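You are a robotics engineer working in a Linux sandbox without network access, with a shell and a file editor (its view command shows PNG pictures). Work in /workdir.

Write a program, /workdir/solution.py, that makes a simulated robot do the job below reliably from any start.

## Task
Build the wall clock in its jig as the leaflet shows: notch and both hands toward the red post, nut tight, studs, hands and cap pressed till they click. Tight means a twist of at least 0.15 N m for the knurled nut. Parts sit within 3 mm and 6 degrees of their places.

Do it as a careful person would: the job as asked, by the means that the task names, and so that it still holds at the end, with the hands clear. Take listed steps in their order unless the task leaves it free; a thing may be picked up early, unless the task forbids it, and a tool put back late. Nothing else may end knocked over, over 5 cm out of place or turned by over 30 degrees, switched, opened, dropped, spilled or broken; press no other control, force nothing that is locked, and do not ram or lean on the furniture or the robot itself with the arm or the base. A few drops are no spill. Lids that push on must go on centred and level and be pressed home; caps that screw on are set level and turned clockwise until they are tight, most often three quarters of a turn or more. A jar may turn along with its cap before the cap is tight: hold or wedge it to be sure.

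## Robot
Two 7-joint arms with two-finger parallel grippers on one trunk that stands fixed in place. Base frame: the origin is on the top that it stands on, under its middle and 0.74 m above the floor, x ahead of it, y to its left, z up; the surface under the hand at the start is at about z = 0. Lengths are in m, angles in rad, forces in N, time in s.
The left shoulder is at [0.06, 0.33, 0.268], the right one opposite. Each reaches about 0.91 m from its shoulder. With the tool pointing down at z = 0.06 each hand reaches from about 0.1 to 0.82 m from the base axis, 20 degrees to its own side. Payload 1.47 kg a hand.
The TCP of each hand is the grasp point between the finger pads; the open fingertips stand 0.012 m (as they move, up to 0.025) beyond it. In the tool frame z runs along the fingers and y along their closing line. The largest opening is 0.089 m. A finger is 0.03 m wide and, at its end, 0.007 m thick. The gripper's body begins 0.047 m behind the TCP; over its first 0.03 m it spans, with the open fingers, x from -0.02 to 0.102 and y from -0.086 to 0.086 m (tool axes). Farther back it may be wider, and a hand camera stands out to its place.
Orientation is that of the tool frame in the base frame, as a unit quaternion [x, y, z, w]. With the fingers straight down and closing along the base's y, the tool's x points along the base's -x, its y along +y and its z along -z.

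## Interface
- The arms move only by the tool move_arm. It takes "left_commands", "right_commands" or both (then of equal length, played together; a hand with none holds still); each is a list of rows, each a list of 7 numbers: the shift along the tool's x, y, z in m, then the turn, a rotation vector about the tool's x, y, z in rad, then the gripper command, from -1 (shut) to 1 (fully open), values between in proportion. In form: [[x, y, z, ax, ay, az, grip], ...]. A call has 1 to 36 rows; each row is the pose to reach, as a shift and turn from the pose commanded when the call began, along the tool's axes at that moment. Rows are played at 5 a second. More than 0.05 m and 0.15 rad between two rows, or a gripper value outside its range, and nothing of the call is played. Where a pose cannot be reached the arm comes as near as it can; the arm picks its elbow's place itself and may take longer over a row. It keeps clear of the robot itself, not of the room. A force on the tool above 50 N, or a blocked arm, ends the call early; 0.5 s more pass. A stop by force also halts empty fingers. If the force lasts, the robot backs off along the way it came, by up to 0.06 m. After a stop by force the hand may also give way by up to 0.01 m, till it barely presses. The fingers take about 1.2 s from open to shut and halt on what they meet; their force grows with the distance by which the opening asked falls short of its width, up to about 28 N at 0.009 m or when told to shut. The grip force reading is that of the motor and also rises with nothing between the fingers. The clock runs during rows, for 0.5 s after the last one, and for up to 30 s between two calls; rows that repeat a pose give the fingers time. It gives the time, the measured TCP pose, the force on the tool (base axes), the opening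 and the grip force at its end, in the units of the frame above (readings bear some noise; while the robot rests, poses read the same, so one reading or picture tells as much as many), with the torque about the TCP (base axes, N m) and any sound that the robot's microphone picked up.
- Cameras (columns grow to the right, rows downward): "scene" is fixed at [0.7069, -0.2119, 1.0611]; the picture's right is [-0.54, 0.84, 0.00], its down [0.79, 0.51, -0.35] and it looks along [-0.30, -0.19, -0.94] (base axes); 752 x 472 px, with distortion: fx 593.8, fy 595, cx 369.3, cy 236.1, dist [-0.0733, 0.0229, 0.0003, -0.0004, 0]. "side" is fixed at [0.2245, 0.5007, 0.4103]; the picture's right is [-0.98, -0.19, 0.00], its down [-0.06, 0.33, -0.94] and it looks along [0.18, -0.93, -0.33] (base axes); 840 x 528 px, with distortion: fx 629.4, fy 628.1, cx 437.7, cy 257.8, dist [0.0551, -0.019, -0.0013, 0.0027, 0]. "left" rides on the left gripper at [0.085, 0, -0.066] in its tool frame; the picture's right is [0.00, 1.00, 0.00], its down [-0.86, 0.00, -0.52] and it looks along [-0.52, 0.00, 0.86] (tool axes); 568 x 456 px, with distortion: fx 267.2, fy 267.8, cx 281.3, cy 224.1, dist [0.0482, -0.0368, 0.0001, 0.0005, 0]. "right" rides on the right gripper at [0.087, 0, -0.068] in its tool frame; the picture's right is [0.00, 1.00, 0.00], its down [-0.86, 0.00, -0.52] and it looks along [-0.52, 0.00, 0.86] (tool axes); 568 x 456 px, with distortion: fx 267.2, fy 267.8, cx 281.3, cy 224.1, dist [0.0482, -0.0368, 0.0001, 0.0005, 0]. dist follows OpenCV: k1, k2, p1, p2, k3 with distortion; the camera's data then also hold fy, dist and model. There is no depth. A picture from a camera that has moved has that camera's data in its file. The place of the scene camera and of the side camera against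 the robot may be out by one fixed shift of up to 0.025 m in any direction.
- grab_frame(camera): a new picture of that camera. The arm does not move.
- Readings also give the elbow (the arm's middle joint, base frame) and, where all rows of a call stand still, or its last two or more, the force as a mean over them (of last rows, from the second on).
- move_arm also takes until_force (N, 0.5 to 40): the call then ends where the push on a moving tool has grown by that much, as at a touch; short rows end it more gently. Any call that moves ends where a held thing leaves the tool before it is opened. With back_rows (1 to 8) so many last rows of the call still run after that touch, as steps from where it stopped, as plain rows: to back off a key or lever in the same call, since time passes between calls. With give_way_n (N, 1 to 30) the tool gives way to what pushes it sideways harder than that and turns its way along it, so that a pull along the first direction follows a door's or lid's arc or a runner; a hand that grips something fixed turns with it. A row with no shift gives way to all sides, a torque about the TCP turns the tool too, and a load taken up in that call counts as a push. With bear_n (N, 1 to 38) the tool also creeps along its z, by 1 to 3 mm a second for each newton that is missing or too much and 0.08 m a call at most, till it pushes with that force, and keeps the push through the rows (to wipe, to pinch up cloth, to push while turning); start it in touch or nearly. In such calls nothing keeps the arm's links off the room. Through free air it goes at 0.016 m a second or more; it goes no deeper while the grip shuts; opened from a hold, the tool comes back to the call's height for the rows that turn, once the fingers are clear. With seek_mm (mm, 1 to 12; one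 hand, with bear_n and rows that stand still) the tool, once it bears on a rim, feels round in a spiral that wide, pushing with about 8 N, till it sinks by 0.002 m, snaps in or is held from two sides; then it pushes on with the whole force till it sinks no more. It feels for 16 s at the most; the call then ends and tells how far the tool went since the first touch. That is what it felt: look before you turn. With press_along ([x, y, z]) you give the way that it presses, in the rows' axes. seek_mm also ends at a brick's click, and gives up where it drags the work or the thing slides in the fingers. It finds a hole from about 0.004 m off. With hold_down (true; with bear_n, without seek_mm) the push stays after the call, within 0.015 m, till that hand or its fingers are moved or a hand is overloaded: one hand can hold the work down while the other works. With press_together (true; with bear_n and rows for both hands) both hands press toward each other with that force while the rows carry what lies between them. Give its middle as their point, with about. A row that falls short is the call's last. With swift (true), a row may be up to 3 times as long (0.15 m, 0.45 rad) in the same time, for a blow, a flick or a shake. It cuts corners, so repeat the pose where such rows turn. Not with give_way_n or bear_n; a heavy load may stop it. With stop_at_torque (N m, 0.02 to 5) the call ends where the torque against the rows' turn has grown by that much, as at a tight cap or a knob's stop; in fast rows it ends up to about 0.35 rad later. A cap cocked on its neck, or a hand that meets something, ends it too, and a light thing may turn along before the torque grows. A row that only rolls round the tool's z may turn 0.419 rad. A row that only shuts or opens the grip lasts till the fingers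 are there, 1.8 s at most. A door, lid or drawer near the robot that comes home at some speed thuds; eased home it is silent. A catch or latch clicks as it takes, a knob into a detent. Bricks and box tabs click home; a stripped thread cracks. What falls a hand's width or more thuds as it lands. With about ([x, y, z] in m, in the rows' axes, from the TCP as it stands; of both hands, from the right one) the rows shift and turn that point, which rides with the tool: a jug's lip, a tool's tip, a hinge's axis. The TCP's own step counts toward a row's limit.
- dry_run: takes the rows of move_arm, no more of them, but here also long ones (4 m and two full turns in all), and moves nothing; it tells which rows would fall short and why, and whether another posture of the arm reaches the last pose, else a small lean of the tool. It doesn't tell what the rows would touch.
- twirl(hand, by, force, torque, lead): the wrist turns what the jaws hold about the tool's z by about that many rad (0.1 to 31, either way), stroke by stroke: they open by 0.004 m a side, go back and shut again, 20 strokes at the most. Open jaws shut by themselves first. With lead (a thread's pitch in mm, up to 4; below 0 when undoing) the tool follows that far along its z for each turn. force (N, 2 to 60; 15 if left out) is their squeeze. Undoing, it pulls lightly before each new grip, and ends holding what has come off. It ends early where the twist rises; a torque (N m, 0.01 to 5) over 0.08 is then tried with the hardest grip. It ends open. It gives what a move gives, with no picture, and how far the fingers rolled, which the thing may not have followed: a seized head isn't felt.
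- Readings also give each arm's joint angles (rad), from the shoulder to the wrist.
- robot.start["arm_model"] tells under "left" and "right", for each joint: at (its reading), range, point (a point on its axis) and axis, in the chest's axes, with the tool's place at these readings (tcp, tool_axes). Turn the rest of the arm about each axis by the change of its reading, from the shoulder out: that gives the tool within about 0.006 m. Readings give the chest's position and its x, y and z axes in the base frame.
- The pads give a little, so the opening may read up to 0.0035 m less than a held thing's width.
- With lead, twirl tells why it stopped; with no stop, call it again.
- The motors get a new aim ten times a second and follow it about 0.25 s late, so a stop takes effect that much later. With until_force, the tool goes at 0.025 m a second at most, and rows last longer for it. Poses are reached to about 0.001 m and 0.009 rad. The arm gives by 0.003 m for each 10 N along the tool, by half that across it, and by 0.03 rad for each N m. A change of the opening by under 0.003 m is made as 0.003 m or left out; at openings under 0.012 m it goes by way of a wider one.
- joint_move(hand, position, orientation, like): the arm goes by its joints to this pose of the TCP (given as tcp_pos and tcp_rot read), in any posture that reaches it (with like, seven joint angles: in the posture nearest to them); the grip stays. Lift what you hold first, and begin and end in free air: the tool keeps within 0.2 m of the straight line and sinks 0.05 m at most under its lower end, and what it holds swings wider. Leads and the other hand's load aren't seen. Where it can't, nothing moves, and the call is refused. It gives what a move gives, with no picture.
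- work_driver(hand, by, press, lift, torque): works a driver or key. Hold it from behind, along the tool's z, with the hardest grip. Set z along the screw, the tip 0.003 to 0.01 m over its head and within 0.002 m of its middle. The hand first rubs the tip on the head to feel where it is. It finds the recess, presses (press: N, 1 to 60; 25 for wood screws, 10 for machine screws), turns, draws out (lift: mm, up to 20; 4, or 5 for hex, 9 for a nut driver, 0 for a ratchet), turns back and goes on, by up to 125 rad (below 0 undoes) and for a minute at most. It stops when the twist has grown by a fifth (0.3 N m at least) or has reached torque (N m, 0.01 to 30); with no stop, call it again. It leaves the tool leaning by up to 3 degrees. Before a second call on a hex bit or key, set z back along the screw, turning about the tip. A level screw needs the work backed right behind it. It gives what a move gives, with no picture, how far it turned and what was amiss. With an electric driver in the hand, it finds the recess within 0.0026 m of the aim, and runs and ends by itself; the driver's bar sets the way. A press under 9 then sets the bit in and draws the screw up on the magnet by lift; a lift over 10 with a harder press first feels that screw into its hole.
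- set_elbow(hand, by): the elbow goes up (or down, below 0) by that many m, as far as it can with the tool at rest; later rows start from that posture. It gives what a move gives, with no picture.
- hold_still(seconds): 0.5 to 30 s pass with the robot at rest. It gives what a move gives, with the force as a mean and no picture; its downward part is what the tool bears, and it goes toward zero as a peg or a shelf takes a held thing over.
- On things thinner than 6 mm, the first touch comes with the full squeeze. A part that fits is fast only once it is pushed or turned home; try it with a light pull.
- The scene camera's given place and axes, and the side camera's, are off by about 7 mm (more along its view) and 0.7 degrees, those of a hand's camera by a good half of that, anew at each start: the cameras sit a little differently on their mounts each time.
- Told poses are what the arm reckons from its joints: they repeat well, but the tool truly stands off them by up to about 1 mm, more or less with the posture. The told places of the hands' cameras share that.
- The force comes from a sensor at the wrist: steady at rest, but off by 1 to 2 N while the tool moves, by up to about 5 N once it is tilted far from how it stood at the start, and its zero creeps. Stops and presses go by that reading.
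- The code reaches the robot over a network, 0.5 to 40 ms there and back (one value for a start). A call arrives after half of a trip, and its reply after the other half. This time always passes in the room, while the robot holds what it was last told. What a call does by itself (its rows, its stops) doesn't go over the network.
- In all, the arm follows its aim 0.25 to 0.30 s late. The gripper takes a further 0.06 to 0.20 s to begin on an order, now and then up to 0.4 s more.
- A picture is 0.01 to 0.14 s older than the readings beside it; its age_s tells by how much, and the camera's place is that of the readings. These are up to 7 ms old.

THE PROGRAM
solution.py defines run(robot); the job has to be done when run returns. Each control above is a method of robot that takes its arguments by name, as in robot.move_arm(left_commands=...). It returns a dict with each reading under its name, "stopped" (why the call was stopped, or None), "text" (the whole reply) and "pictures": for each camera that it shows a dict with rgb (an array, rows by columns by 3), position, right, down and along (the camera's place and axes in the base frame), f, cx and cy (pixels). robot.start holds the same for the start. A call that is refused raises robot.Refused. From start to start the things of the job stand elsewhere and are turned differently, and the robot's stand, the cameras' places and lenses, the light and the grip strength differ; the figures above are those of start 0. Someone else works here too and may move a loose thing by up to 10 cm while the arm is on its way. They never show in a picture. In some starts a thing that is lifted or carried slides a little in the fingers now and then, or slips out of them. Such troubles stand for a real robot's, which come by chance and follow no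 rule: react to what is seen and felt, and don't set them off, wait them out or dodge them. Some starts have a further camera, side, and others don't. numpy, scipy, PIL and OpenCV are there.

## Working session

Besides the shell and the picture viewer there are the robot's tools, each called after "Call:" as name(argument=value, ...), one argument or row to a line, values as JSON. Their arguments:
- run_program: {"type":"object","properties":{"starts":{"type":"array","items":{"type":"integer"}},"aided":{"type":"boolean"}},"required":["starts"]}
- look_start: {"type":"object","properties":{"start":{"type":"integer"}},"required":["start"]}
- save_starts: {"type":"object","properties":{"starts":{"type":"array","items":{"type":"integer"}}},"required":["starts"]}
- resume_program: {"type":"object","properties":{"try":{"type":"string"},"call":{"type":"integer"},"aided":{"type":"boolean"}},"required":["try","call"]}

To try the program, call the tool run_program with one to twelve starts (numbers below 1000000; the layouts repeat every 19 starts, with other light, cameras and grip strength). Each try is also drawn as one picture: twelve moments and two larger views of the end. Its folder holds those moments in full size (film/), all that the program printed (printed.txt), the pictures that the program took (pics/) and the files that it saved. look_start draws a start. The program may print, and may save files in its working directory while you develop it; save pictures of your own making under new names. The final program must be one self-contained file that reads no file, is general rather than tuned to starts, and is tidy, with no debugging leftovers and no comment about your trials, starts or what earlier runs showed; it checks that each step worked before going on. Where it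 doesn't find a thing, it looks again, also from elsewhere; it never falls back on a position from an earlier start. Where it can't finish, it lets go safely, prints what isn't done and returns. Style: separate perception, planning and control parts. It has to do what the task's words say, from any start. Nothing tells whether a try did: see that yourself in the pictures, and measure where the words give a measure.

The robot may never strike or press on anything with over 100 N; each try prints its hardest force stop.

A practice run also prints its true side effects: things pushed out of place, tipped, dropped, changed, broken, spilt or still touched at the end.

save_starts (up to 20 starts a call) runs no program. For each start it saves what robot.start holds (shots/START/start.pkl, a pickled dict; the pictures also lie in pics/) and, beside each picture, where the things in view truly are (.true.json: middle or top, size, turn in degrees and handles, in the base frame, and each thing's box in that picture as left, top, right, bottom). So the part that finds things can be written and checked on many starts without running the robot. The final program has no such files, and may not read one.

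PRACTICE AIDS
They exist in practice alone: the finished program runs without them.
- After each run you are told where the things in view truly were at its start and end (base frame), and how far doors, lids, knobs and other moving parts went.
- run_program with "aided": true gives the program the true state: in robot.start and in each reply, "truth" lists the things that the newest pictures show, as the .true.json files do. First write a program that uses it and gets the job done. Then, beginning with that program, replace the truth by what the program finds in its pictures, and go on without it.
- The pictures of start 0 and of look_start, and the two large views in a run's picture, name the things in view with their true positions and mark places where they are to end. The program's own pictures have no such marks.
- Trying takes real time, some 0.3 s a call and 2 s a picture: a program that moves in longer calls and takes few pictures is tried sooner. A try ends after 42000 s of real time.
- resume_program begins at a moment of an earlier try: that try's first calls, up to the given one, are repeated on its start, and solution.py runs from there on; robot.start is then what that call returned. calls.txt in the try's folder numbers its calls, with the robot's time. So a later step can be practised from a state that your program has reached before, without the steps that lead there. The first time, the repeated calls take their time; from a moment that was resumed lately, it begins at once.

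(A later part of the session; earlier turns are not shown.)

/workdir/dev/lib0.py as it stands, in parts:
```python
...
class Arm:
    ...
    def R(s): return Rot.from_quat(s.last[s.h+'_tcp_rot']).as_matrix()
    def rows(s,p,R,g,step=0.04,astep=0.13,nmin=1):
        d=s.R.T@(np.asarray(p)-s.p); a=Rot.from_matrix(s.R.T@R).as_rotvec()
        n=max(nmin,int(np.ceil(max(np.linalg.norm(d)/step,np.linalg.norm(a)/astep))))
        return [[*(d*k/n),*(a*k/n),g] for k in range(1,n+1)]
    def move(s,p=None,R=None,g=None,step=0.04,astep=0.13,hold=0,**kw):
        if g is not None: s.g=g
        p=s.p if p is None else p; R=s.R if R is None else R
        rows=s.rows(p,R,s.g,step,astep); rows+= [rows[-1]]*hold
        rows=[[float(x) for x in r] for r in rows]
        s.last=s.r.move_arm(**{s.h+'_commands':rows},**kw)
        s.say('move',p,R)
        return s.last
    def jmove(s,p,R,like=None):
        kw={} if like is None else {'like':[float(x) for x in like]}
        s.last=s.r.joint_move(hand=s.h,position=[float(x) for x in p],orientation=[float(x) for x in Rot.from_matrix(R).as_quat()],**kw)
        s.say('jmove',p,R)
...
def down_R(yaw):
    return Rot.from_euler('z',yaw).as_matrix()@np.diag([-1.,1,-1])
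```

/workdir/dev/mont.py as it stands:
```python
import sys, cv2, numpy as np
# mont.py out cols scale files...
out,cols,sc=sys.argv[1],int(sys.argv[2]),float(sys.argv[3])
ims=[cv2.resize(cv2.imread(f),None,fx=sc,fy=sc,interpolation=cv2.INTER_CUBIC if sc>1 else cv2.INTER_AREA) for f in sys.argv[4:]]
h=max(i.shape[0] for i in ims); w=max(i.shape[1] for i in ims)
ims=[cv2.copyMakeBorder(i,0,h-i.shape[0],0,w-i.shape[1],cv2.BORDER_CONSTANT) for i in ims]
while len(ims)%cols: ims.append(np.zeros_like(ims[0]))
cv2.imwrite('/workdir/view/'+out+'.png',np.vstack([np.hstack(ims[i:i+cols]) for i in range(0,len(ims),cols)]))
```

```bash
cd /workdir/runs/004_start0; grep -v -E "^(left_|right_|chest|t:)" log.txt | cut -c1-200 | sed -e 's/  */ /g' -e 's/{} //' -e 's/ None//' | awk 'NR<=32 || /until/ || !/^raw/ || /\] 3 /' ; python3 ../../dev/mont.py m 3 1 grip*.png
```

```text
jmove right t 2.0 p [ 0.4195 -0.1802 0.1496] err mm [-0.5 -0.2 -0.4] aerr 0.0063 F [0.0, -0.1, 0.0] w 0.0889 q [-1.026, -0.714, 1.309, 2.398, 0.782, 1.112, 2.927] stop []
move right t 3.2 p [ 0.4706 -0.1699 0.0797] err mm [ 0.6 0.1 -0.3] aerr 0.0085 F [-0.1, 0.1, 0.1] w 0.0889 q [-1.442, -0.686, 1.754, 2.274, 0.881, 0.944, 2.894] stop []
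raw [0. 0. 0.] 1 -> d [ 0.2978 -0.3022 -0.1 ] p [ 0.4703 -0.1702 0.0798] F [0.0, 0.0, 0.2] w 0.0889 gf 0.1 t 4.0
raw [0. 0. 0.] 1 -> d [-0.1 0.0008 0. ] p [ 0.4704 -0.1702 0.0798] F [-0.1, 0.1, 0.1] w 0.0889 gf 0.0 t 4.7
raw [0.2 0. 0. ] 1 -> d [0. 0. 0.] p [ 0.4704 -0.1702 0.0798] F [-0.2, -0.1, 0.2] w 0.0889 gf 0.0 t 5.5
raw [0.2 0. 0. ] 1 -> d [0. 0. 0.] p [ 0.4704 -0.1702 0.0798] F [-0.2, -0.1, 0.0] w 0.0889 gf 0.0 t 6.2
raw [0.2 0. 0. ] 1 -> d [0. 0. 0.] p [ 0.4704 -0.1702 0.0798] F [-0.2, 0.1, -0.2] w 0.0889 gf 0.0 t 7.0
raw [0.2 0. 0. ] 1 -> d [ 0.6952 -0.606 0.1988] p [ 0.4697 -0.1708 0.0796] F [0.1, 0.2, 0.1] w 0.0889 gf 0.1 t 7.7
raw [0.5 0. 0. ] 1 -> d [ 0.6046 0.8978 -1.2994] p [ 0.4691 -0.1699 0.0809] F [0.2, 0.1, 0.1] w 0.0889 gf 0.0 t 8.5
raw [-0.2 0. 0. ] 1 -> d [0.1012 0.0988 0.2 ] p [ 0.469 -0.1698 0.0807] F [0.1, 0.1, 0.1] w 0.0889 gf 0.1 t 9.2
raw [-0.2 0. 0. ] 1 -> d [0.0008 0.1 0.0002] p [ 0.469 -0.1697 0.0807] F [0.0, 0.0, 0.1] w 0.0889 gf 0.1 t 10.0
raw [-0.5 0. 0. ] 1 -> d [-1.5016 -0.1878 -0.1004] p [ 0.4705 -0.1699 0.0808] F [0.2, 0.1, 0.0] w 0.0889 gf 0.1 t 10.7
raw [-0.5 0. 0. ] 1 -> d [-0.0016 -0.2 -0.0004] p [ 0.4705 -0.1701 0.0808] F [-0.2, -0.1, 0.3] w 0.0889 gf 0.0 t 11.5
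raw [0. 0.3 0. ] 1 -> d [0. 0. 0.] p [ 0.4705 -0.1701 0.0808] F [0.0, 0.1, 0.1] w 0.0889 gf 0.0 t 12.3
raw [0. 0.3 0. ] 1 -> d [0. 0. 0.] p [ 0.4705 -0.1701 0.0808] F [0.1, 0.0, 0.2] w 0.0889 gf 0.2 t 13.0
raw [0. 0.3 0. ] 1 -> d [ 0.0128 1.6001 -0.0968] p [ 0.4705 -0.1685 0.0809] F [-0.3, 0.1, 0.1] w 0.0889 gf 0.1 t 13.8
raw [ 0. -0.3 0. ] 1 -> d [-0.0016 -0.2002 0.0996] p [ 0.4705 -0.1687 0.0808] F [-0.1, -0.1, 0.0] w 0.0889 gf 0.0 t 14.5
raw [ 0. -0.3 0. ] 1 -> d [ 0.2888 -1.4028 0.1972] p [ 0.4702 -0.1701 0.0806] F [-0.1, 0.1, 0.3] w 0.0889 gf 0.0 t 15.3
raw [ 0. -1. 0.] 1 -> d [-0.7072 -0.8944 -0.0018] p [ 0.4709 -0.171 0.0806] F [-0.2, 0.0, 0.1] w 0.0889 gf 0.1 t 16.0
raw [0. 0. 0.3] 1 -> d [ 0. 0.0002 -0.1 ] p [ 0.4709 -0.171 0.0807] F [0.2, 0.1, 0.2] w 0.0889 gf 0.1 t 16.8
raw [0. 0. 0.3] 1 -> d [ 0.1992 -0.104 1.1998] p [ 0.4707 -0.1711 0.0795] F [-0.2, 0.0, 0.0] w 0.0889 gf 0.1 t 17.5
raw [0. 0. 0.3] 1 -> d [0. 0. 0.] p [ 0.4707 -0.1711 0.0795] F [-0.2, 0.0, 0.1] w 0.0889 gf 0.1 t 18.3
raw [ 0. 0. -0.3] 1 -> d [0. 0. 0.] p [ 0.4707 -0.1711 0.0795] F [-0.2, 0.1, 0.1] w 0.0889 gf 0.0 t 19.1
raw [ 0. 0. -1.] 1 -> d [-0.0984 0.2028 -0.9996] p [ 0.4708 -0.1709 0.0805] F [0.0, 0.1, 0.1] w 0.0889 gf 0.1 t 19.8
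raw [10. 0. 0.] 1 -> d [10.8981 -0.2872 -0.0005] p [ 0.4599 -0.1711 0.0805] F [-0.2, 0.1, 0.1] w 0.0889 gf 0.0 t 20.6
raw [0. 0. 0.] 1 -> d [-0.1978 0.302 -0.0984] p [ 0.4601 -0.1708 0.0806] F [0.1, 0.1, 0.2] w 0.0889 gf 0.1 t 21.3
raw [-10. 0. 0.] 1 -> d [-9.7981 0.278 0.2005] p [ 0.4699 -0.1706 0.0804] F [-0.1, 0.2, 0.3] w 0.0889 gf 0.1 t 22.1
raw [0. 0. 0.] 1 -> d [ 0.0968 -0.4008 -0.0008] p [ 0.4698 -0.171 0.0804] F [0.0, 0.1, 0.0] w 0.0889 gf 0.0 t 22.8
raw [ 0. 10. 0.] 1 -> d [-0.3144 10.703 -0.0786] p [ 0.4702 -0.1603 0.0805] F [0.0, -0.1, 0.0] w 0.0889 gf 0.0 t 23.6
raw [0. 0. 0.] 1 -> d [-0.0024 -0.3 -0.0006] p [ 0.4702 -0.1606 0.0805] F [-0.1, -0.1, -0.1] w 0.0889 gf 0.1 t 24.3
raw [ 0. -10. 0.] 1 -> d [ -0.2808 -10.0985 0.1798] p [ 0.4704 -0.1707 0.0803] F [-0.1, -0.1, 0.2] w 0.0889 gf 0.0 t 25.1
raw [0. 0. 0.] 1 -> d [-0.0976 0.3008 0.0012] p [ 0.4705 -0.1704 0.0803] F [-0.1, 0.0, -0.1] w 0.0889 gf 0.0 t 25.9
raw [ 0. 0. 30.] 30 {'until_force': 3} -> d [ 0.2554 0.0526 22.6007] p [ 0.4701 -0.1707 0.0124] F [0.1, 0.1, 0.4] w 0.0889 gf 0.1 t 32.8 stopped in row 25 (right hand): the force on the tool change
raw [0. 0. 0.] 3 -> d [0. 0. 0.] p [ 0.4701 -0.1707 0.0124] F [-0.2, -0.1, 0.3] w 0.0889 gf 0.0 t 34.0
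raw [ 0. 0. 30.] 30 {'until_force': 3} -> d [ 0.0929 0.3262 13.7005] p [ 0.4702 -0.1708 0.021 ] F [0.1, 0.1, 0.7] w 0.06 gf 0.3 t 40.7 stopped in row 16 (right hand): the force on the tool changed 
raw [0. 0. 0.] 3 -> d [0. 0. 0.] p [ 0.4702 -0.1708 0.021 ] F [-0.1, 0.0, 0.6] w 0.06 gf 0.0 t 41.8
raw [ 0. 0. 30.] 30 {'until_force': 3} -> d [-0.3709 -0.3747 11.2988] p [ 0.4705 -0.1712 0.0241] F [-0.2, 0.2, 0.6] w 0.0399 gf 0.0 t 47.7 stopped in row 13 (right hand): the force on the tool chang
raw [0. 0. 0.] 3 -> d [0. 0. 0.] p [ 0.4705 -0.1712 0.0241] F [-0.2, 0.2, 0.5] w 0.0399 gf 0.0 t 48.8
raw [ 0. 0. 30.] 30 {'until_force': 3} -> d [ 0.1357 -0.0801 10.6012] p [ 0.4705 -0.1707 0.0252] F [-0.3, 0.0, 0.4] w 0.0247 gf 0.0 t 54.6 stopped in row 13 (right hand): the force on the tool chang
raw [0. 0. 0.] 3 -> d [-0.0992 0.1008 -0.0008] p [ 0.4706 -0.1706 0.0252] F [0.0, 0.0, 0.2] w 0.0247 gf 0.0 t 55.8
raw [ 0. 0. 30.] 30 {'until_force': 3} -> d [-0.4545 0.0216 9.0974] p [ 0.4706 -0.1708 0.0252] F [-0.3, 0.0, 0.5] w 0.0201 gf 0.1 t 61.7 stopped in row 12 (right hand): the force on the tool chang
raw [0. 0. 0.] 3 -> d [0. 0. 0.] p [ 0.4706 -0.1708 0.0252] F [0.0, 0.2, 0.4] w 0.0201 gf 0.0 t 62.9
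raw [ 0. 0. 30.] 30 {'until_force': 3} -> d [-0.0618 0.0002 10.2998] p [ 0.4706 -0.1706 0.0251] F [-0.5, 0.0, 0.6] w 0.0141 gf 0.0 t 68.4 stopped in row 13 (right hand): the force on the tool chang
raw [0. 0. 0.] 3 -> d [-0.1 0.0008 -0.0006] p [ 0.4707 -0.1706 0.0251] F [-0.3, 0.1, 0.6] w 0.0141 gf 0.2 t 69.6
raw [ 0. 0. 30.] 30 {'until_force': 3} -> d [ 0.36 0.097 10.2015] p [ 0.4706 -0.1708 0.025 ] F [-0.2, 0.1, 0.4] w 0.008 gf 0.1 t 75.0 stopped in row 12 (right hand): the force on the tool change
raw [0. 0. 0.] 3 -> d [0. 0. 0.] p [ 0.4706 -0.1708 0.025 ] F [0.1, 0.0, 0.3] w 0.008 gf 0.0 t 76.2
raw [ 0. 0. 30.] 30 {'until_force': 3} -> d [ 0.1568 -0.0014 10.8007] p [ 0.4702 -0.1708 0.0244] F [0.1, 0.1, 0.7] w 0.0 gf 22.6 t 81.7 stopped in row 13 (right hand): the force on the tool changed 
right joints allow a turn about the tool's z of: [0.349, -6.283]
stopped in row 13 (right hand): the force on the tool changed by as much as was asked; the commanded pose now lies on the row's line, as far along as the tool got
raw [0. 0. 0.] 3 -> d [-0.001 -0.1 -0. ] p [ 0.4702 -0.1709 0.0244] F [0.1, 0.0, 0.6] w 0.0 gf 22.2 t 82.9
move right t 84.8 p [ 0.4663 -0.1566 0.0897] err mm [ 16.3 -56.6 -160.3] aerr 0.0049 F [0.0, 0.1, 0.1] w 0.0665 q [-1.381, -0.74, 1.698, 2.258, 0.911, 1.007, 2.902] stop []
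move left t 86.7 p [0.4619 0.1718 0.307 ] err mm [-0.5 0.5 0.5] aerr 0.002 F [0.0, 0.0, 0.1] w 0.0889 q [0.361, -0.161, 0.012, 1.988, 0.003, 1.312, -2.761] stop []
jmove left t 92.0 p [0.4496 0.0583 0.3692] err mm [-0.4 0.1127 0.2235] aerr 0.0043 F [-0.1, 0.0, -0.2] w 0.0889 q [0.168, -0.26, 0.044, 2.204, 1.119, 1.21, 1.34] stop []
move right t 92.8 p [ 0.4662 -0.1568 0.0896] err mm [-0.1 -0.2 -0.1] aerr 0.0049 F [0.0, 0.1, 0.3] w 0.0889 q [-1.382, -0.74, 1.698, 2.258, 0.909, 1.011, 2.901] stop []
move right t 94.5 p [ 0.4662 -0.1568 0.0896] err mm [0. 0. 0.] aerr 0.0 F [-0.1, 0.1, 0.2] w 0.0889 q [-1.382, -0.74, 1.698, 2.258, 0.909, 1.011, 2.901] stop []
move right t 97.7 p [ 0.4663 -0.1566 0.0896] err mm [0.1 0.2 0. ] aerr 0.0089 F [0.0, -0.1, 0.2] w 0.0068 q [-1.377, -0.738, 1.696, 2.264, 0.916, 1.002, 2.897] stop []
move right t 100.9 p [ 0.466 -0.1565 0.0893] err mm [-0.3 0.1 -0.3] aerr 0.0028 F [-0.5, 0.1, 0.0] w 0.0068 q [-1.492, -0.422, 1.873, 2.297, 0.578, 0.803, 1.552] stop []
move right t 103.8 p [ 0.466 -0.1564 0.0892] err mm [ 0. 0.1 -0.1] aerr 0.0028 F [-0.2, 0.1, 0.0] w 0.0885 q [-1.494, -0.422, 1.874, 2.297, 0.579, 0.803, 1.55] stop []
move right t 106.4 p [ 0.466 -0.1564 0.0893] err mm [0. 0. 0.1] aerr 0.0 F [-0.3, -0.1, 0.1] w 0.0399 q [-1.494, -0.424, 1.874, 2.297, 0.579, 0.803, 1.55] stop []
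move right t 108.6 p [ 0.466 -0.1564 0.0893] err mm [0. 0. 0.] aerr 0.0 F [-0.4, -0.2, 0.4] w 0.0201 q [-1.494, -0.424, 1.874, 2.297, 0.579, 0.803, 1.55] stop []
move right t 111.2 p [ 0.466 -0.1566 0.0896] err mm [ 0. -0.2 0.3] aerr 0.0 F [0.0, 0.0, 0.3] w 0.0061 q [-1.492, -0.422, 1.873, 2.297, 0.578, 0.803, 1.55] stop []
```

View /workdir/view/m.png

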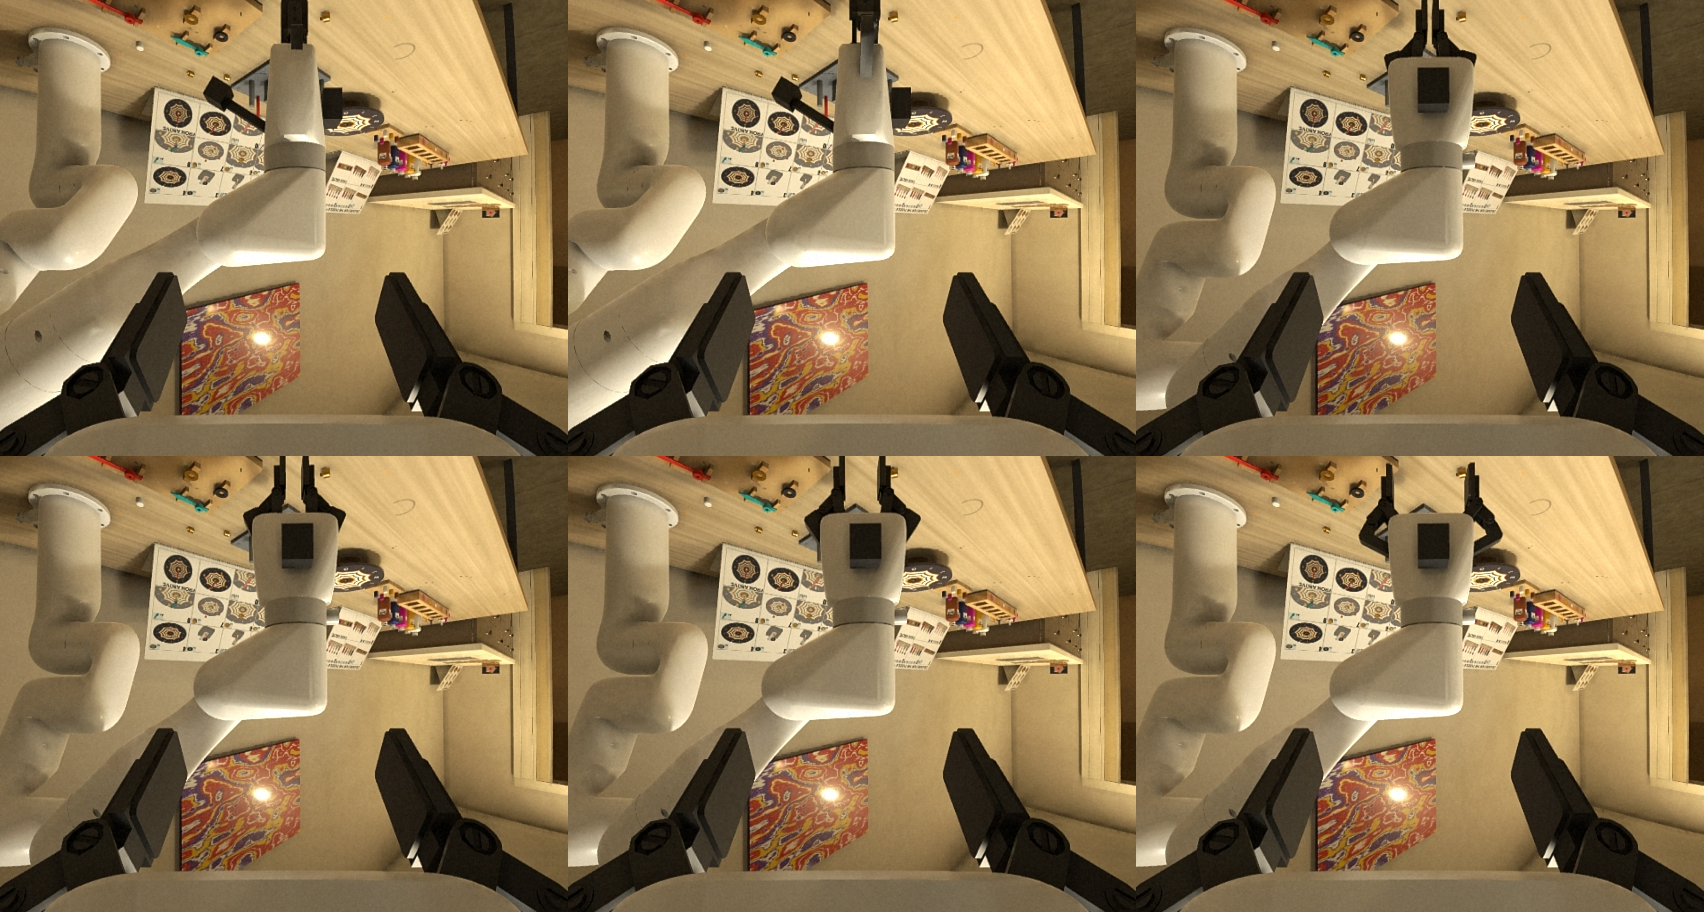

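```bash
cd /workdir
cat > dev/cam.py <<'E'
import pickle, numpy as np, cv2
from scipy.spatial.transform import Rotation as Rot
np.set_printoptions(precision=4, suppress=True, linewidth=200)
class V:
    def __init__(s,pic,delta=None):
        s.pic=pic; s.rgb=pic['rgb']; s.p0=np.array(pic['position'],float)
        s.R0=Rot.from_matrix(np.array([pic['right'],pic['down'],pic['along']],float).T).as_matrix()
        s.f=np.array([pic['f'],pic.get('fy',pic['f'])]); s.c=np.array([pic['cx'],pic['cy']]); s.k=np.array(pic.get('dist',[0]*5),float)
        s.set(np.zeros(6) if delta is None else delta)
    def set(s,d):
        s.p=s.p0+s.R0@d[:3]; s.R=s.R0@Rot.from_rotvec(d[3:6]).as_matrix()
    def proj(s,P):
        q=(np.asarray(P,float)-s.p)@s.R; x=q[...,0]/q[...,2]; y=q[...,1]/q[...,2]; r=x*x+y*y; k=s.k
        m=1+r*(k[0]+r*(k[1]+r*k[4]))
        return np.stack([x*m+2*k[2]*x*y+k[3]*(r+2*x*x),y*m+k[2]*(r+2*y*y)+2*k[3]*x*y],-1)*s.f+s.c
    def ray(s,uv):
        uv=np.asarray(uv,float); K=np.array([[s.f[0],0,s.c[0]],[0,s.f[1],s.c[1]],[0,0,1]])
        n=cv2.undistortPointsIter(uv.reshape(-1,1,2),K,s.k,None,None,(3,30,1e-9)).reshape(uv.shape)
        return np.concatenate([n,np.ones(n.shape[:-1]+(1,))],-1)@s.R.T
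    def hit(s,uv,z=0,n=(0,0,1)):
        d=s.ray(uv); n=np.array(n,float); return s.p+d*((z-s.p@n)/(d@n))[...,None]
def load(f):
    d=pickle.load(open(f,'rb')); v=V(d['pic']); v.d=d; return v
def rect(v,o,ex,ey,xr,yr,res,grid=0.01,gain=1.0):
    xs=np.arange(xr[0],xr[1],res); ys=np.arange(yr[1],yr[0],-res)
    P=np.array(o)+xs[None,:,None]*np.array(ex)+ys[:,None,None]*np.array(ey)
    uv=v.proj(P).astype(np.float32); im=cv2.remap(v.rgb[:,:,::-1].copy(),uv[...,0],uv[...,1],cv2.INTER_CUBIC)
    im=(255*np.clip(im/255.*gain,0,1)**0.7).astype(np.uint8)
    if grid:
        ov=im.copy()
        for g in np.arange(np.ceil(xr[0]/grid),xr[1]/grid):
            c=int(round((g*grid-xr[0])/res)); cv2.line(ov,(c,0),(c,len(ys)),(255,255,0),1)
            if g%2==0: cv2.putText(im,'%d'%round(g*grid*1e3),(c+1,10),0,0.35,(0,0,255),1); cv2.putText(ov,'%d'%round(g*grid*1e3),(c+1,10),0,0.35,(0,0,255),1)
        for g in np.arange(np.ceil(yr[0]/grid),yr[1]/grid):
            c=int(round((yr[1]-g*grid)/res)); cv2.line(ov,(0,c),(len(xs),c),(255,255,0),1)
            if g%2==0: cv2.putText(im,'%d'%round(g*grid*1e3),(0,c-1),0,0.35,(0,0,255),1); cv2.putText(ov,'%d'%round(g*grid*1e3),(0,c-1),0,0.35,(0,0,255),1)
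        im=cv2.addWeighted(im,0.75,ov,0.25,0)
    return im
E
cat > /tmp/a.py <<'E'
import sys; sys.path.insert(0,'/workdir/dev')
from cam import *
ims=[]
for n,ax in (('grip0_06',0),('grip90_20',1),('grip90_89',1)):
    v=load(f'/workdir/runs/004_start0/{n}.pkl'); r=pickle.load(open(f'/workdir/runs/004_start0/{n}_r.pkl','rb'))
    p=np.array(r['right_tcp_pos']); R=Rot.from_quat(r['right_tcp_rot']).as_matrix()
    ims.append(rect(v,p,R[:,ax],-R[:,2],(-0.12,0.13),(-0.03,0.33),0.0005,0.02))
cv2.imwrite('/workdir/view/m.png',np.hstack(ims))
from scipy.optimize import least_squares
vs=[load(f'/workdir/runs/003_start0/{n}.pkl') for n in ('jig0','jig1','jig2','jig3','b0','b1','b2','b3')]
def P(i,x,y): return (i,(np.array([x-852*(i%2),y-684*((i%4)//2)])+.5)/1.5-.5)
pts={'tip':[P(0,426,346),P(1,1275,406),P(2,423,1088),P(3,1273,1085)],
'red':[P(0,216,343),P(1,993,360),P(2,159,1026),P(3,1259,1136)],
'pA':[P(0,317,231),P(1,1098,187),P(2,227,872)],
'pB':[P(0,539,233),P(1,1453,187),P(2,622,873),P(3,1091,848)],
'pC':[P(0,534,453),P(1,1398,446),P(2,533,1065),P(3,1478,880)],
'pD':[P(0,317,451),P(1,1152,446),P(2,315,1064),P(3,1373,1078)],
'sA':[P(0,270,245),P(1,1038,156),P(2,139,770)],
'sB':[P(0,459,247),P(1,1323,157),P(2,484,771),P(3,1144,861)],
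'sC':[P(0,458,428),P(3,1408,884)],
'cA':[P(0,247,228),P(1,1000,126),P(2,85,731)],
'cB':[P(0,537,230),P(1,1443,127),P(2,638,733),P(3,1086,722)],
'hA':[P(0,359,275),P(1,1176,239),P(2,320,907)],
'hB':[P(0,494,276),P(1,1374,240),P(2,532,909),P(3,1178,882)],
'hC':[P(0,493,408),P(2,527,1028),P(3,1385,896)],
'foot':[P(1,1274,333),P(2,423,992),P(3,1273,990)],
'brass':[P(4,471,289),P(5,1328,304),P(6,119,1097),P(7,1154,1171)],
'rubber':[P(4,468,428),P(5,1317,399)],
'minhub':[P(4,294,68),P(5,1077,65),P(6,287,940),P(7,1124,1061)],
'hrhub':[P(4,312,408),P(5,1176,394),P(7,1005,1172)],
'hrtip':[P(4,309,265),P(5,1154,285),P(6,118,940)],
'mintip':[P(6,491,939),P(7,1251,932)],
'peg':[P(4,473,125),P(5,1348,120),P(6,271,1092),P(7,1222,1120)],
'h1':[P(4,608,298),P(5,1476,296),P(7,1228,1192)],
'h2':[P(4,621,150),P(5,1547,140),P(6,267,1209),P(7,1290,1159)],
'h3':[P(6,391,1209),P(7,1367,1118)],'h4':[P(6,516,1209),P(7,1466,1066)],
'hang1':[P(6,414,1094),P(7,1309,1069)],'hang2':[P(6,527,1095),P(7,1399,1010)],
'bc1':[P(6,587,861),P(7,1267,752)],'bc2':[P(6,563,1254),P(7,1535,1067)],
}
names=list(pts)
def res(x):
    for v in vs: v.set(x[:6])
    return np.concatenate([vs[i].proj(x[6+3*k:9+3*k])-uv for k,n in enumerate(names) for i,uv in pts[n]])
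x0=np.r_[np.zeros(6),np.concatenate([vs[pts[n][0][0]].hit(pts[n][0][1],0.03) for n in names])]
s=least_squares(res,x0,loss='soft_l1',x_scale=1e-3); print('delta',s.x[:6],'rms',np.sqrt(np.mean(s.fun**2)))
Rj=Rot.from_euler('z',225,degrees=True).as_matrix()
for k,n in enumerate(names):
    X=s.x[6+3*k:9+3*k]; o=np.array([0.4632,-0.4278,0]) if k<15 else np.array([0.279,-0.202,0])
    print(n,np.round((X-o)@Rj*1e3,1))
E
python3 /tmp/a.py
```

```text
Traceback (most recent call last):
  File "/tmp/a.py", line 6, in <module>
    p=np.array(r['right_tcp_pos']); R=Rot.from_quat(r['right_tcp_rot']).as_matrix()
               ~^^^^^^^^^^^^^^^^^
KeyError: 'right_tcp_pos'
```

View /workdir/view/m.png

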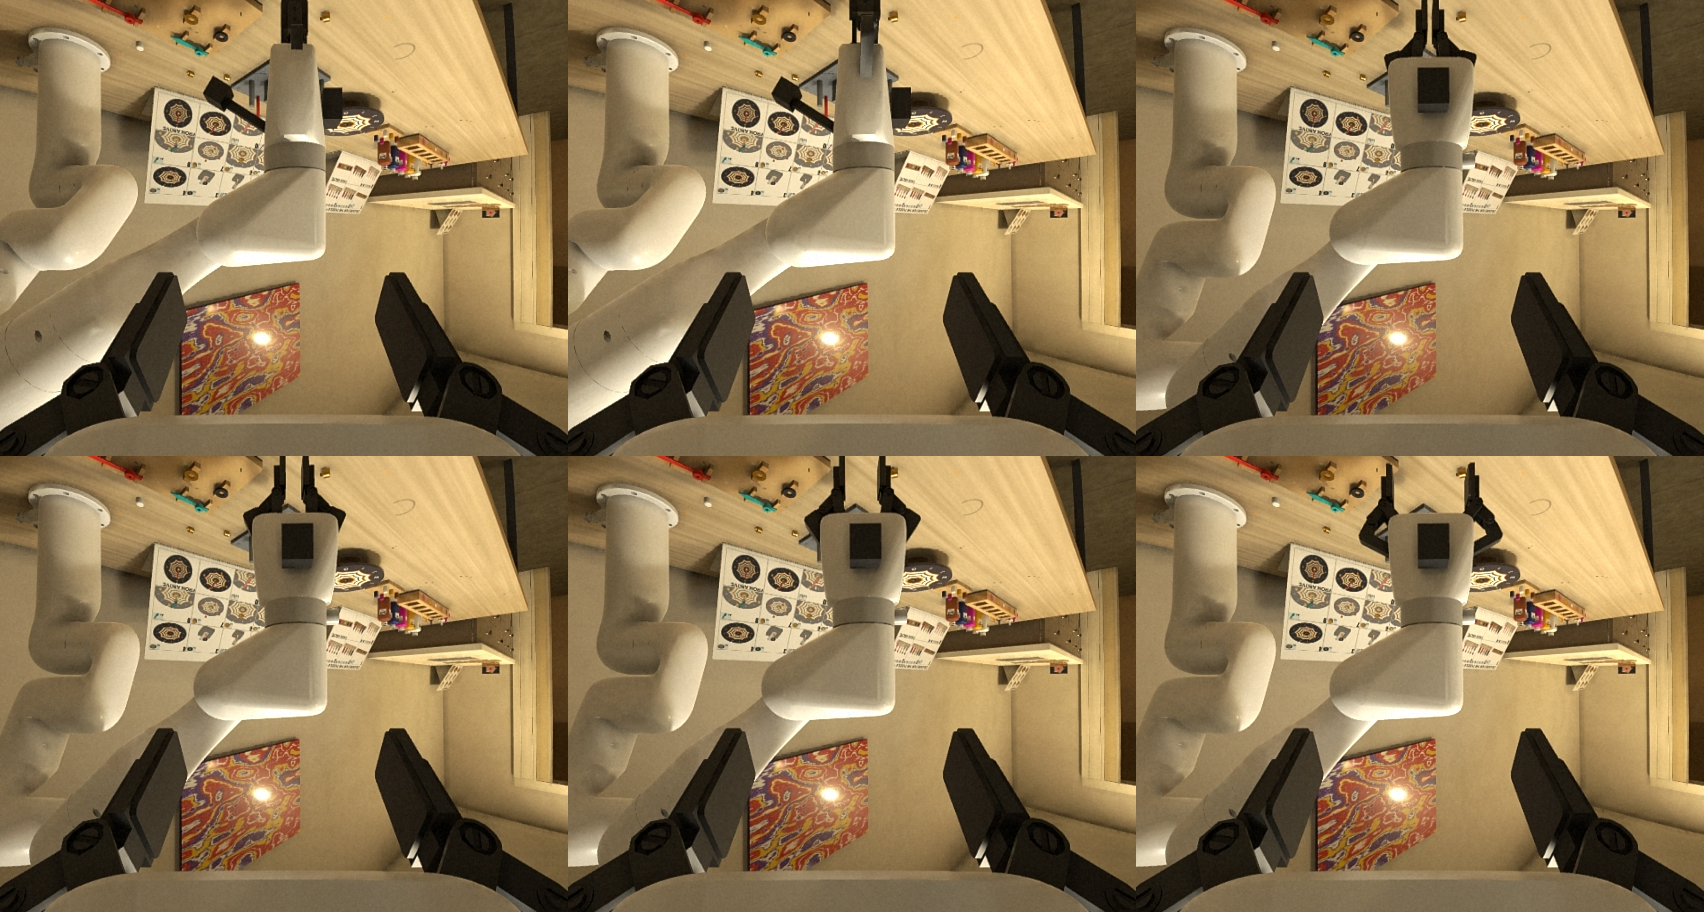

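```bash
cd /workdir; sed -i "s|    p=np.array(r\['right_tcp_pos'\]).*|    p=np.array([0.466,-0.1565,0.0894]); R=Rot.from_euler('z',90*ax,degrees=True).as_matrix()@np.diag([-1.,1,-1])|" /tmp/a.py; python3 /tmp/a.py
```

```text
delta [ 0.0023 -0.003   0.0016 -0.0011 -0.0064 -0.0055] rms 1.0686948251384756
tip [ -1.4   0.4 105.7]
red [97.1  0.9 80.7]
pA [ 54.  -54.5  66.4]
pB [-56.5 -54.5  65.9]
pC [-56.6  55.8  66.5]
pD [53.8 56.2 66.2]
sA [ 99.  -57.4  12.6]
sB [-21.8 -57.2  10.7]
sC [-22.6  58.1  13.3]
cA [114.  -68.4   8.3]
cB [-70.4 -68.5  10.8]
hA [ 34.2 -34.7  56.1]
hB [-37.7 -34.3  54. ]
hC [-43.9  33.9  58. ]
foot [-1.1  0.4 62.6]
brass [-6.8 49.6 24.1]
rubber [ -7.  101.9  25. ]
minhub [ 51.1 -18.6  30.3]
hrhub [50.5 92.5 30.1]
hrtip [50.5 41.8 24.8]
mintip [ 51.5 -88.8  24. ]
peg [-6.4 -5.6 20.3]
h1 [-59.9  53.4  14.9]
h2 [-59.7   1.   14.9]
h3 [-59.6 -51.3  15. ]
h4 [ -58.7 -103.7   15.6]
hang1 [ -5.3 -61.4  25.3]
hang2 [  -5.6 -103.8   24.8]
bc1 [  79.1 -124.1   14.1]
bc2 [ -78.6 -123.9   16.2]
```

View /workdir/view/m.png

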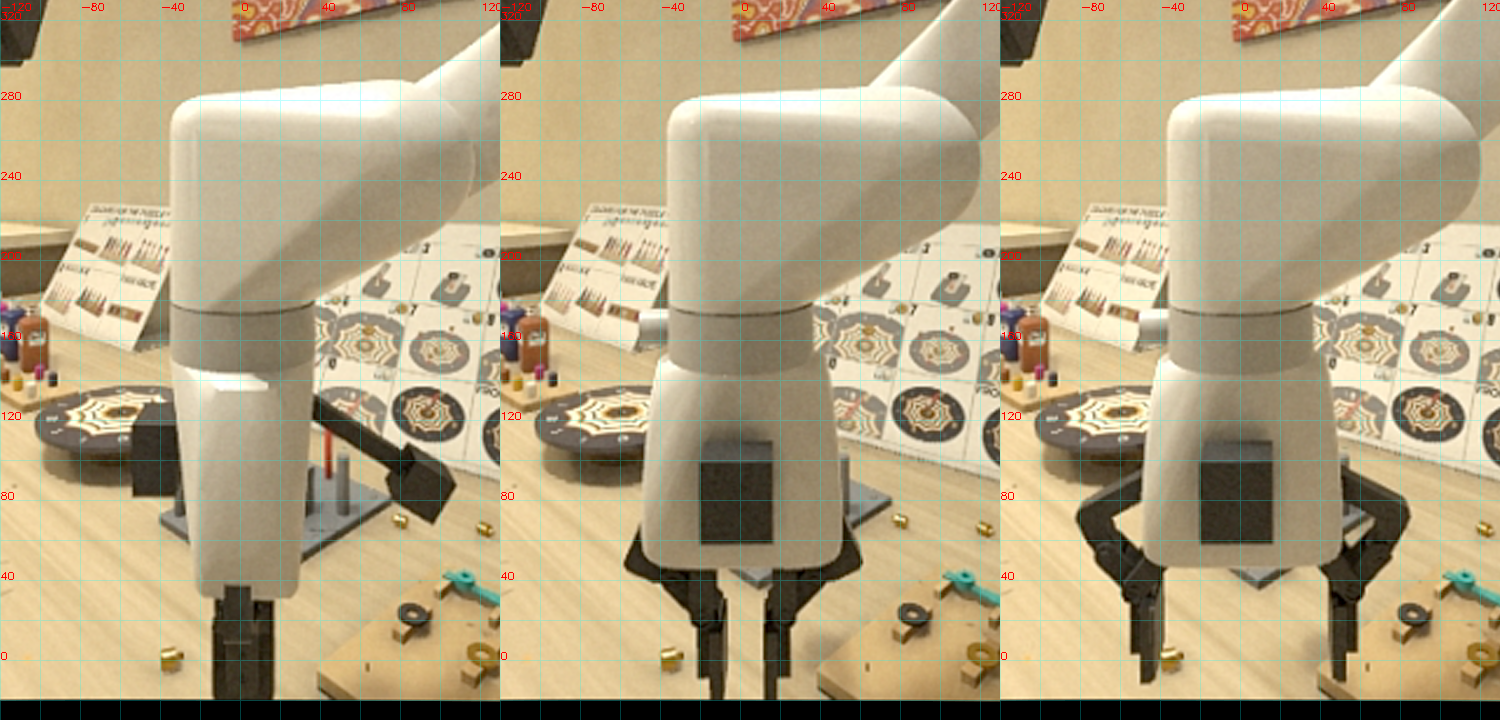

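```bash
cd /workdir
cat > dev/e4.py <<'E'
import sys
def run(robot):
    sys.stdout=open('log.txt','w')
    a=Arm(robot,'right'); b=Arm(robot,'left')
    b.move(b.p+[-0.05,0.3,0])
    def raw(rows,**kw):
        a.last=robot.move_arm(right_commands=[[float(x) for x in r] for r in rows],**kw)
    R=down_R(-0.4)
    for P,like in (([0.463,-0.428,0.16],[-0.3,0,0,1.2,0,1.2,2.9-6.28+0.6]),):
        a.jmove(P,down_R(1.2),like=[-0.3,0,0,1.2,0,1.2,1.6]); R=down_R(1.2)
        P=np.array(P); cmd=P.copy()
        def go(t,n=1,hold=0):
            d=R.T@(t-cmd); rows=[[*(d*k/n),0,0,0,1] for k in range(1,n+1)]; raw(rows+[rows[-1]]*hold); cmd[:]=t
            return np.round((a.p-P)*1e3,1)
        for n,hold,h in ((1,0,0.006),(1,4,0.006),(6,0,0.006),(12,0,0.006),(1,4,0.02),(6,4,0.002)):
            out=[]
            for k in range(5):
                go(P+[0,0,h]); out.append(go(P,n,hold))
            print(n,hold,h,*out,a.last['right_joint angles'])
        print('sweep x'); print(*[go(P+[0.0002*k,0,0],1,2) for k in range(1,16)])
        print('sweep y'); print(*[go(P+[0,0.0002*k,0],1,2) for k in range(1,16)])
        print('offset approach')
        for k in range(8):
            go(P+[0.0002*k,0,0.008]); print(k*0.2,go(P+[0.0002*k,0,0],4,3))
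        print('hold'); go(P+[0,0,0.01]); go(P)
        for k in range(5):
            a.last=robot.hold_still(seconds=1); print(np.round((a.p-P)*1e3,1))
        print('descent'); print(*[go(P-[0,0,0.001*k],1,0) for k in range(1,14)])
    sys.stdout.flush()
E
cat dev/lib0.py dev/e4.py > solution.py
```

```text
(no output)
```

Call:
run_program(
  starts=[0],
  aided=true,
)

```text
start 0: the program ran to its end; ended at 158 s after 128 calls; force stops 0; side effects: none; picture: runs/005_start0/film.png
truly, at the start (base frame, m): steel hanger middle [0.224, -0.141, 0.023], turned 45.0 degrees; rubber washer middle [0.354, -0.269, 0.024], turned 135.0 degrees; poured clock face middle [0.636, -0.592, 0.043], turned 104.0 degrees; brass washer middle [0.317, -0.233, 0.023], turned 135.0 degrees; knurled nut middle [0.146, -0.052, 0.005], turned 89.0 degrees; hour stud middle [0.417, -0.111, 0.006], turned -117.0 degrees; hour stud middle [0.334, -0.421, 0.006], turned 151.0 degrees; hour stud middle [0.52, -0.254, 0.006], turned 13.0 degrees; hour stud middle [0.257, -0.405, 0.006], turned -51.0 degrees; short hour hand middle [0.295, -0.291, 0.026], turned 45.0 degrees; long minute hand middle [0.21, -0.207, 0.026], turned 45.0 degrees; white cap middle [0.196, -0.318, 0.006], turned 131.0 degrees; leaflet middle [0.268, -0.665, 0.133], turned 144.0 degrees; clock movement middle [0.463, -0.428, 0.075], turned 135.0 degrees; parts board middle [0.279, -0.202, 0.011], turned 135.0 degrees
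truly, at the end (base frame, m): steel hanger middle [0.224, -0.141, 0.023], turned 45.0 degrees; rubber washer middle [0.354, -0.269, 0.024], turned 135.0 degrees; poured clock face middle [0.636, -0.592, 0.043], turned 104.0 degrees; brass washer middle [0.317, -0.233, 0.023], turned 135.0 degrees; knurled nut middle [0.146, -0.052, 0.005], turned 89.0 degrees; hour stud middle [0.417, -0.111, 0.006], turned -117.0 degrees; hour stud middle [0.334, -0.421, 0.006], turned 151.0 degrees; hour stud middle [0.52, -0.254, 0.006], turned 13.0 degrees; hour stud middle [0.257, -0.405, 0.006], turned -51.0 degrees; short hour hand middle [0.295, -0.291, 0.026], turned 45.0 degrees; long minute hand middle [0.21, -0.207, 0.026], turned 45.0 degrees; white cap middle [0.196, -0.318, 0.006], turned 131.0 degrees; clock movement middle [0.463, -0.428, 0.075], turned 135.0 degrees; drying stand middle [0.636, -0.592, 0.02], turned 104.0 degrees; leaflet middle [0.268, -0.665, 0.133], turned 144.0 degrees; parts board middle [0.279, -0.202, 0.011], turned 135.0 degrees
```

Call:
save_starts(
  starts=[19,32,1007],
)

```text
shots/19: start.pkl, pics/000_scene.true.json, pics/000_right.true.json, pics/000_left.true.json, pics/000_side.true.json
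shots/32: start.pkl, pics/000_scene.true.json, pics/000_right.true.json, pics/000_left.true.json, pics/000_side.true.json
shots/1007: start.pkl, pics/000_scene.true.json, pics/000_right.true.json, pics/000_left.true.json, pics/000_side.true.json
```

```bash
cd /workdir; cat runs/005_start0/log.txt | sed 's/  */ /g' | tail -n +3; python3 - <<'E'
import json
for s in (0,19,1007,13,32):
    T=json.load(open(f'/workdir/shots/{s}/pics/000_scene.true.json'))['things']
    print(s,[(t['name'][:6],t['centre'],t['tilt']) for t in T if t['name'] in('hour stud','knurled nut','white cap','poured clock face')][:4])
E
```

```text
1 0 0.006 [ 0.1 0.2 -0.2] [0.2 0.3 0. ] [-0.1 -0.6 -0.2] [-0.1 -0.5 0.5] [-0.2 -0.3 0. ] [-0.3, -0.093, 0.059, 2.351, 0.012, 0.885, 1.689]
1 4 0.006 [0.1 0. 0. ] [ 0.4 -0.1 0.2] [0. 0.1 0.2] [-0.2 0.3 0.2] [0.4 0.4 0. ] [-0.298, -0.093, 0.058, 2.351, 0.012, 0.883, 1.691]
6 0 0.006 [ 0.3 0.2 -0.2] [ 0. 0.1 -0.2] [ 0.4 -0.1 -0.1] [-0.2 0.3 -0.6] [ 0.2 0.1 -0.1] [-0.297, -0.093, 0.056, 2.351, 0.012, 0.885, 1.691]
12 0 0.006 [-0.4 0.2 0.3] [-0.2 0.2 0.4] [-0.1 0.2 0.2] [-0.4 0.1 0.3] [-0.1 0.1 -0.2] [-0.295, -0.093, 0.054, 2.351, 0.012, 0.883, 1.691]
1 4 0.02 [-0.1 0.1 0. ] [-0.4 -0.3 0. ] [-0.2 0. 0.1] [-0.8 0.2 -0.1] [ 0.2 0. -0.1] [-0.29, -0.093, 0.051, 2.353, 0.003, 0.881, 1.698]
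6 4 0.002 [ 0.2 -0.2 0. ] [-0.2 0. -0.2] [ 0. 0. -0.7] [-0.2 -0.1 0.6] [-0.4 -0.1 0.1] [-0.29, -0.094, 0.051, 2.354, 0.003, 0.881, 1.698]
sweep x
[-0.4 -0.1 0.1] [0.5 0.4 0. ] [0.4 0.4 0.1] [0.4 0.4 0.1] [0.4 0.4 0.1] [ 1. -0.4 -0.1] [1.8 0.3 0. ] [1.8 0.3 0. ] [1.8 0.3 0. ] [1.8 0.3 0. ] [1.8 0.3 0. ] [ 3. 0.7 -0.1] [ 2.9 0.7 -0.1] [ 2.9 0.7 -0.1] [ 3.4 -0.1 0.1]
sweep y
[ 0.7 0.5 -0.1] [ 0.7 0.5 -0.1] [ 0.7 0.5 -0.1] [ 0.1 1.3 -0.2] [ 0.1 1.3 -0.2] [ 0.1 1.3 -0.2] [ 0.1 1.3 -0.2] [ 0.4 2.6 -0.4] [ 0.4 2.6 -0.4] [ 0.4 2.6 -0.4] [ 0.4 2.6 -0.4] [ 0.4 2.6 -0.4] [ 0.4 2.6 -0.4] [-0.4 3.5 -0.4] [-0.4 3.5 -0.4]
offset approach
0.0 [-0.1 1. -0.1]
0.2 [ 0. 0.5 -0.2]
0.4 [ 0.4 0.7 -0.3]
0.6000000000000001 [ 0.6 0.4 -0.2]
0.8 [ 0.9 0.7 -0.4]
1.0 [0.7 0.6 0.1]
1.2000000000000002 [ 1.3 1.1 -0.4]
1.4000000000000001 [ 1.6 1.2 -0.2]
hold
[ 0.1 1.1 -0.5]
[ 0.1 1.2 -0.5]
[ 0.1 1.2 -0.5]
[ 0.1 1.2 -0.5]
[ 0.1 1.2 -0.5]
descent
[ 0.3 1.1 -1.3] [-0.1 1. -2.5] [-0.1 1.1 -2.6] [-0.1 1.2 -4.4] [-0.2 1.1 -5.4] [-0.2 1.1 -5.4] [-0.1 1.1 -6.7] [-0.2 1.2 -7.8] [-0.2 1.1 -8.9] [-0.1 1.1 -9.8] [ 0.2 0.7 -11. ] [ 0. 1.1 -12.6] [ -0.2 1.1 -13.7]
0 [('poured', [0.636, -0.592, 0.043], 0), ('knurle', [0.146, -0.052, 0.005], 0), ('hour s', [0.417, -0.111, 0.006], 92), ('hour s', [0.334, -0.421, 0.006], 92)]
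19 [('poured', [0.636, -0.592, 0.043], 0), ('knurle', [0.146, -0.051, 0.005], 0), ('hour s', [0.417, -0.111, 0.006], 92), ('hour s', [0.334, -0.421, 0.006], 92)]
1007 [('poured', [0.636, -0.592, 0.043], 0), ('knurle', [0.146, -0.051, 0.005], 0), ('hour s', [0.417, -0.111, 0.006], 92), ('hour s', [0.334, -0.421, 0.006], 92)]
13 [('poured', [0.47, 0.443, 0.043], 0), ('knurle', [0.4, 0.213, 0.015], 0), ('hour s', [0.297, 0.402, 0.006], 92), ('hour s', [0.261, 0.304, 0.006], 92)]
32 [('poured', [0.47, 0.443, 0.043], 0), ('knurle', [0.4, 0.213, 0.015], 0), ('hour s', [0.297, 0.402, 0.006], 92), ('hour s', [0.261, 0.304, 0.006], 92)]
```

```bash
cd /workdir
cat > dev/truth.py <<'E'
import json, glob, pickle, numpy as np
def truth(s):
    th={}
    for f in sorted(glob.glob(f'/workdir/shots/{s%19}/pics/*.true.json')):
        for t in json.load(open(f))['things']: th[(t['name'],tuple(t['centre']))]=t
    T={}
    for k in sorted(th): T.setdefault(k[0],[]).append(th[k])
    if 'clock movement' not in T: T['clock movement']=[{'centre':[0.463,0.428,0.075],'yaw':-135}]
    return T
def jig(s):
    m=truth(s)['clock movement'][0]; return np.array([*m['centre'][:2],0]),np.radians(m['yaw']+90)
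E
cat > /tmp/a.py <<'E'
import sys; sys.path.insert(0,'/workdir/dev')
from cam import *; from truth import *
ims=[]
for s in (0,2,6,11,5,14):
    st=pickle.load(open(f'/workdir/shots/{s}/start.pkl','rb')); v=V(st['pictures']['scene']); o,a=jig(s)
    u=np.array([np.cos(a),np.sin(a),0]); w=np.array([-np.sin(a),np.cos(a),0])
    im=rect(v,o,w,-u,(-0.75,0.7),(-0.55,0.45),0.002,0.1)
    if s==0:
        for k in range(19):
            o2,a=jig(k); u=np.array([np.cos(a),np.sin(a),0]); w=np.array([-np.sin(a),np.cos(a),0]); T=truth(k)
            for n,col in (('hour stud',(0,0,255)),('knurled nut',(255,0,0)),('white cap',(0,160,0)),('poured clock face',(255,0,255)),('leaflet',(0,0,0))):
                for t in T.get(n,[]):
                    d=np.array(t['centre'])-o2; cv2.circle(im,(int((d@w+.75)/.002),int((.45+d@u)/.002)),2,col,-1)
            sh=np.array([0.06,0.33*np.sign(o2[1]),0])-o2; cv2.circle(im,(int((sh@w+.75)/.002),int((.45+sh@u)/.002)),6,(0,255,255),1)
    ims.append(im)
cv2.imwrite('/workdir/view/m.png',np.vstack([np.hstack(ims[i:i+2]) for i in (0,2,4)]))
E
python3 /tmp/a.py
```

```text
(no output)
```

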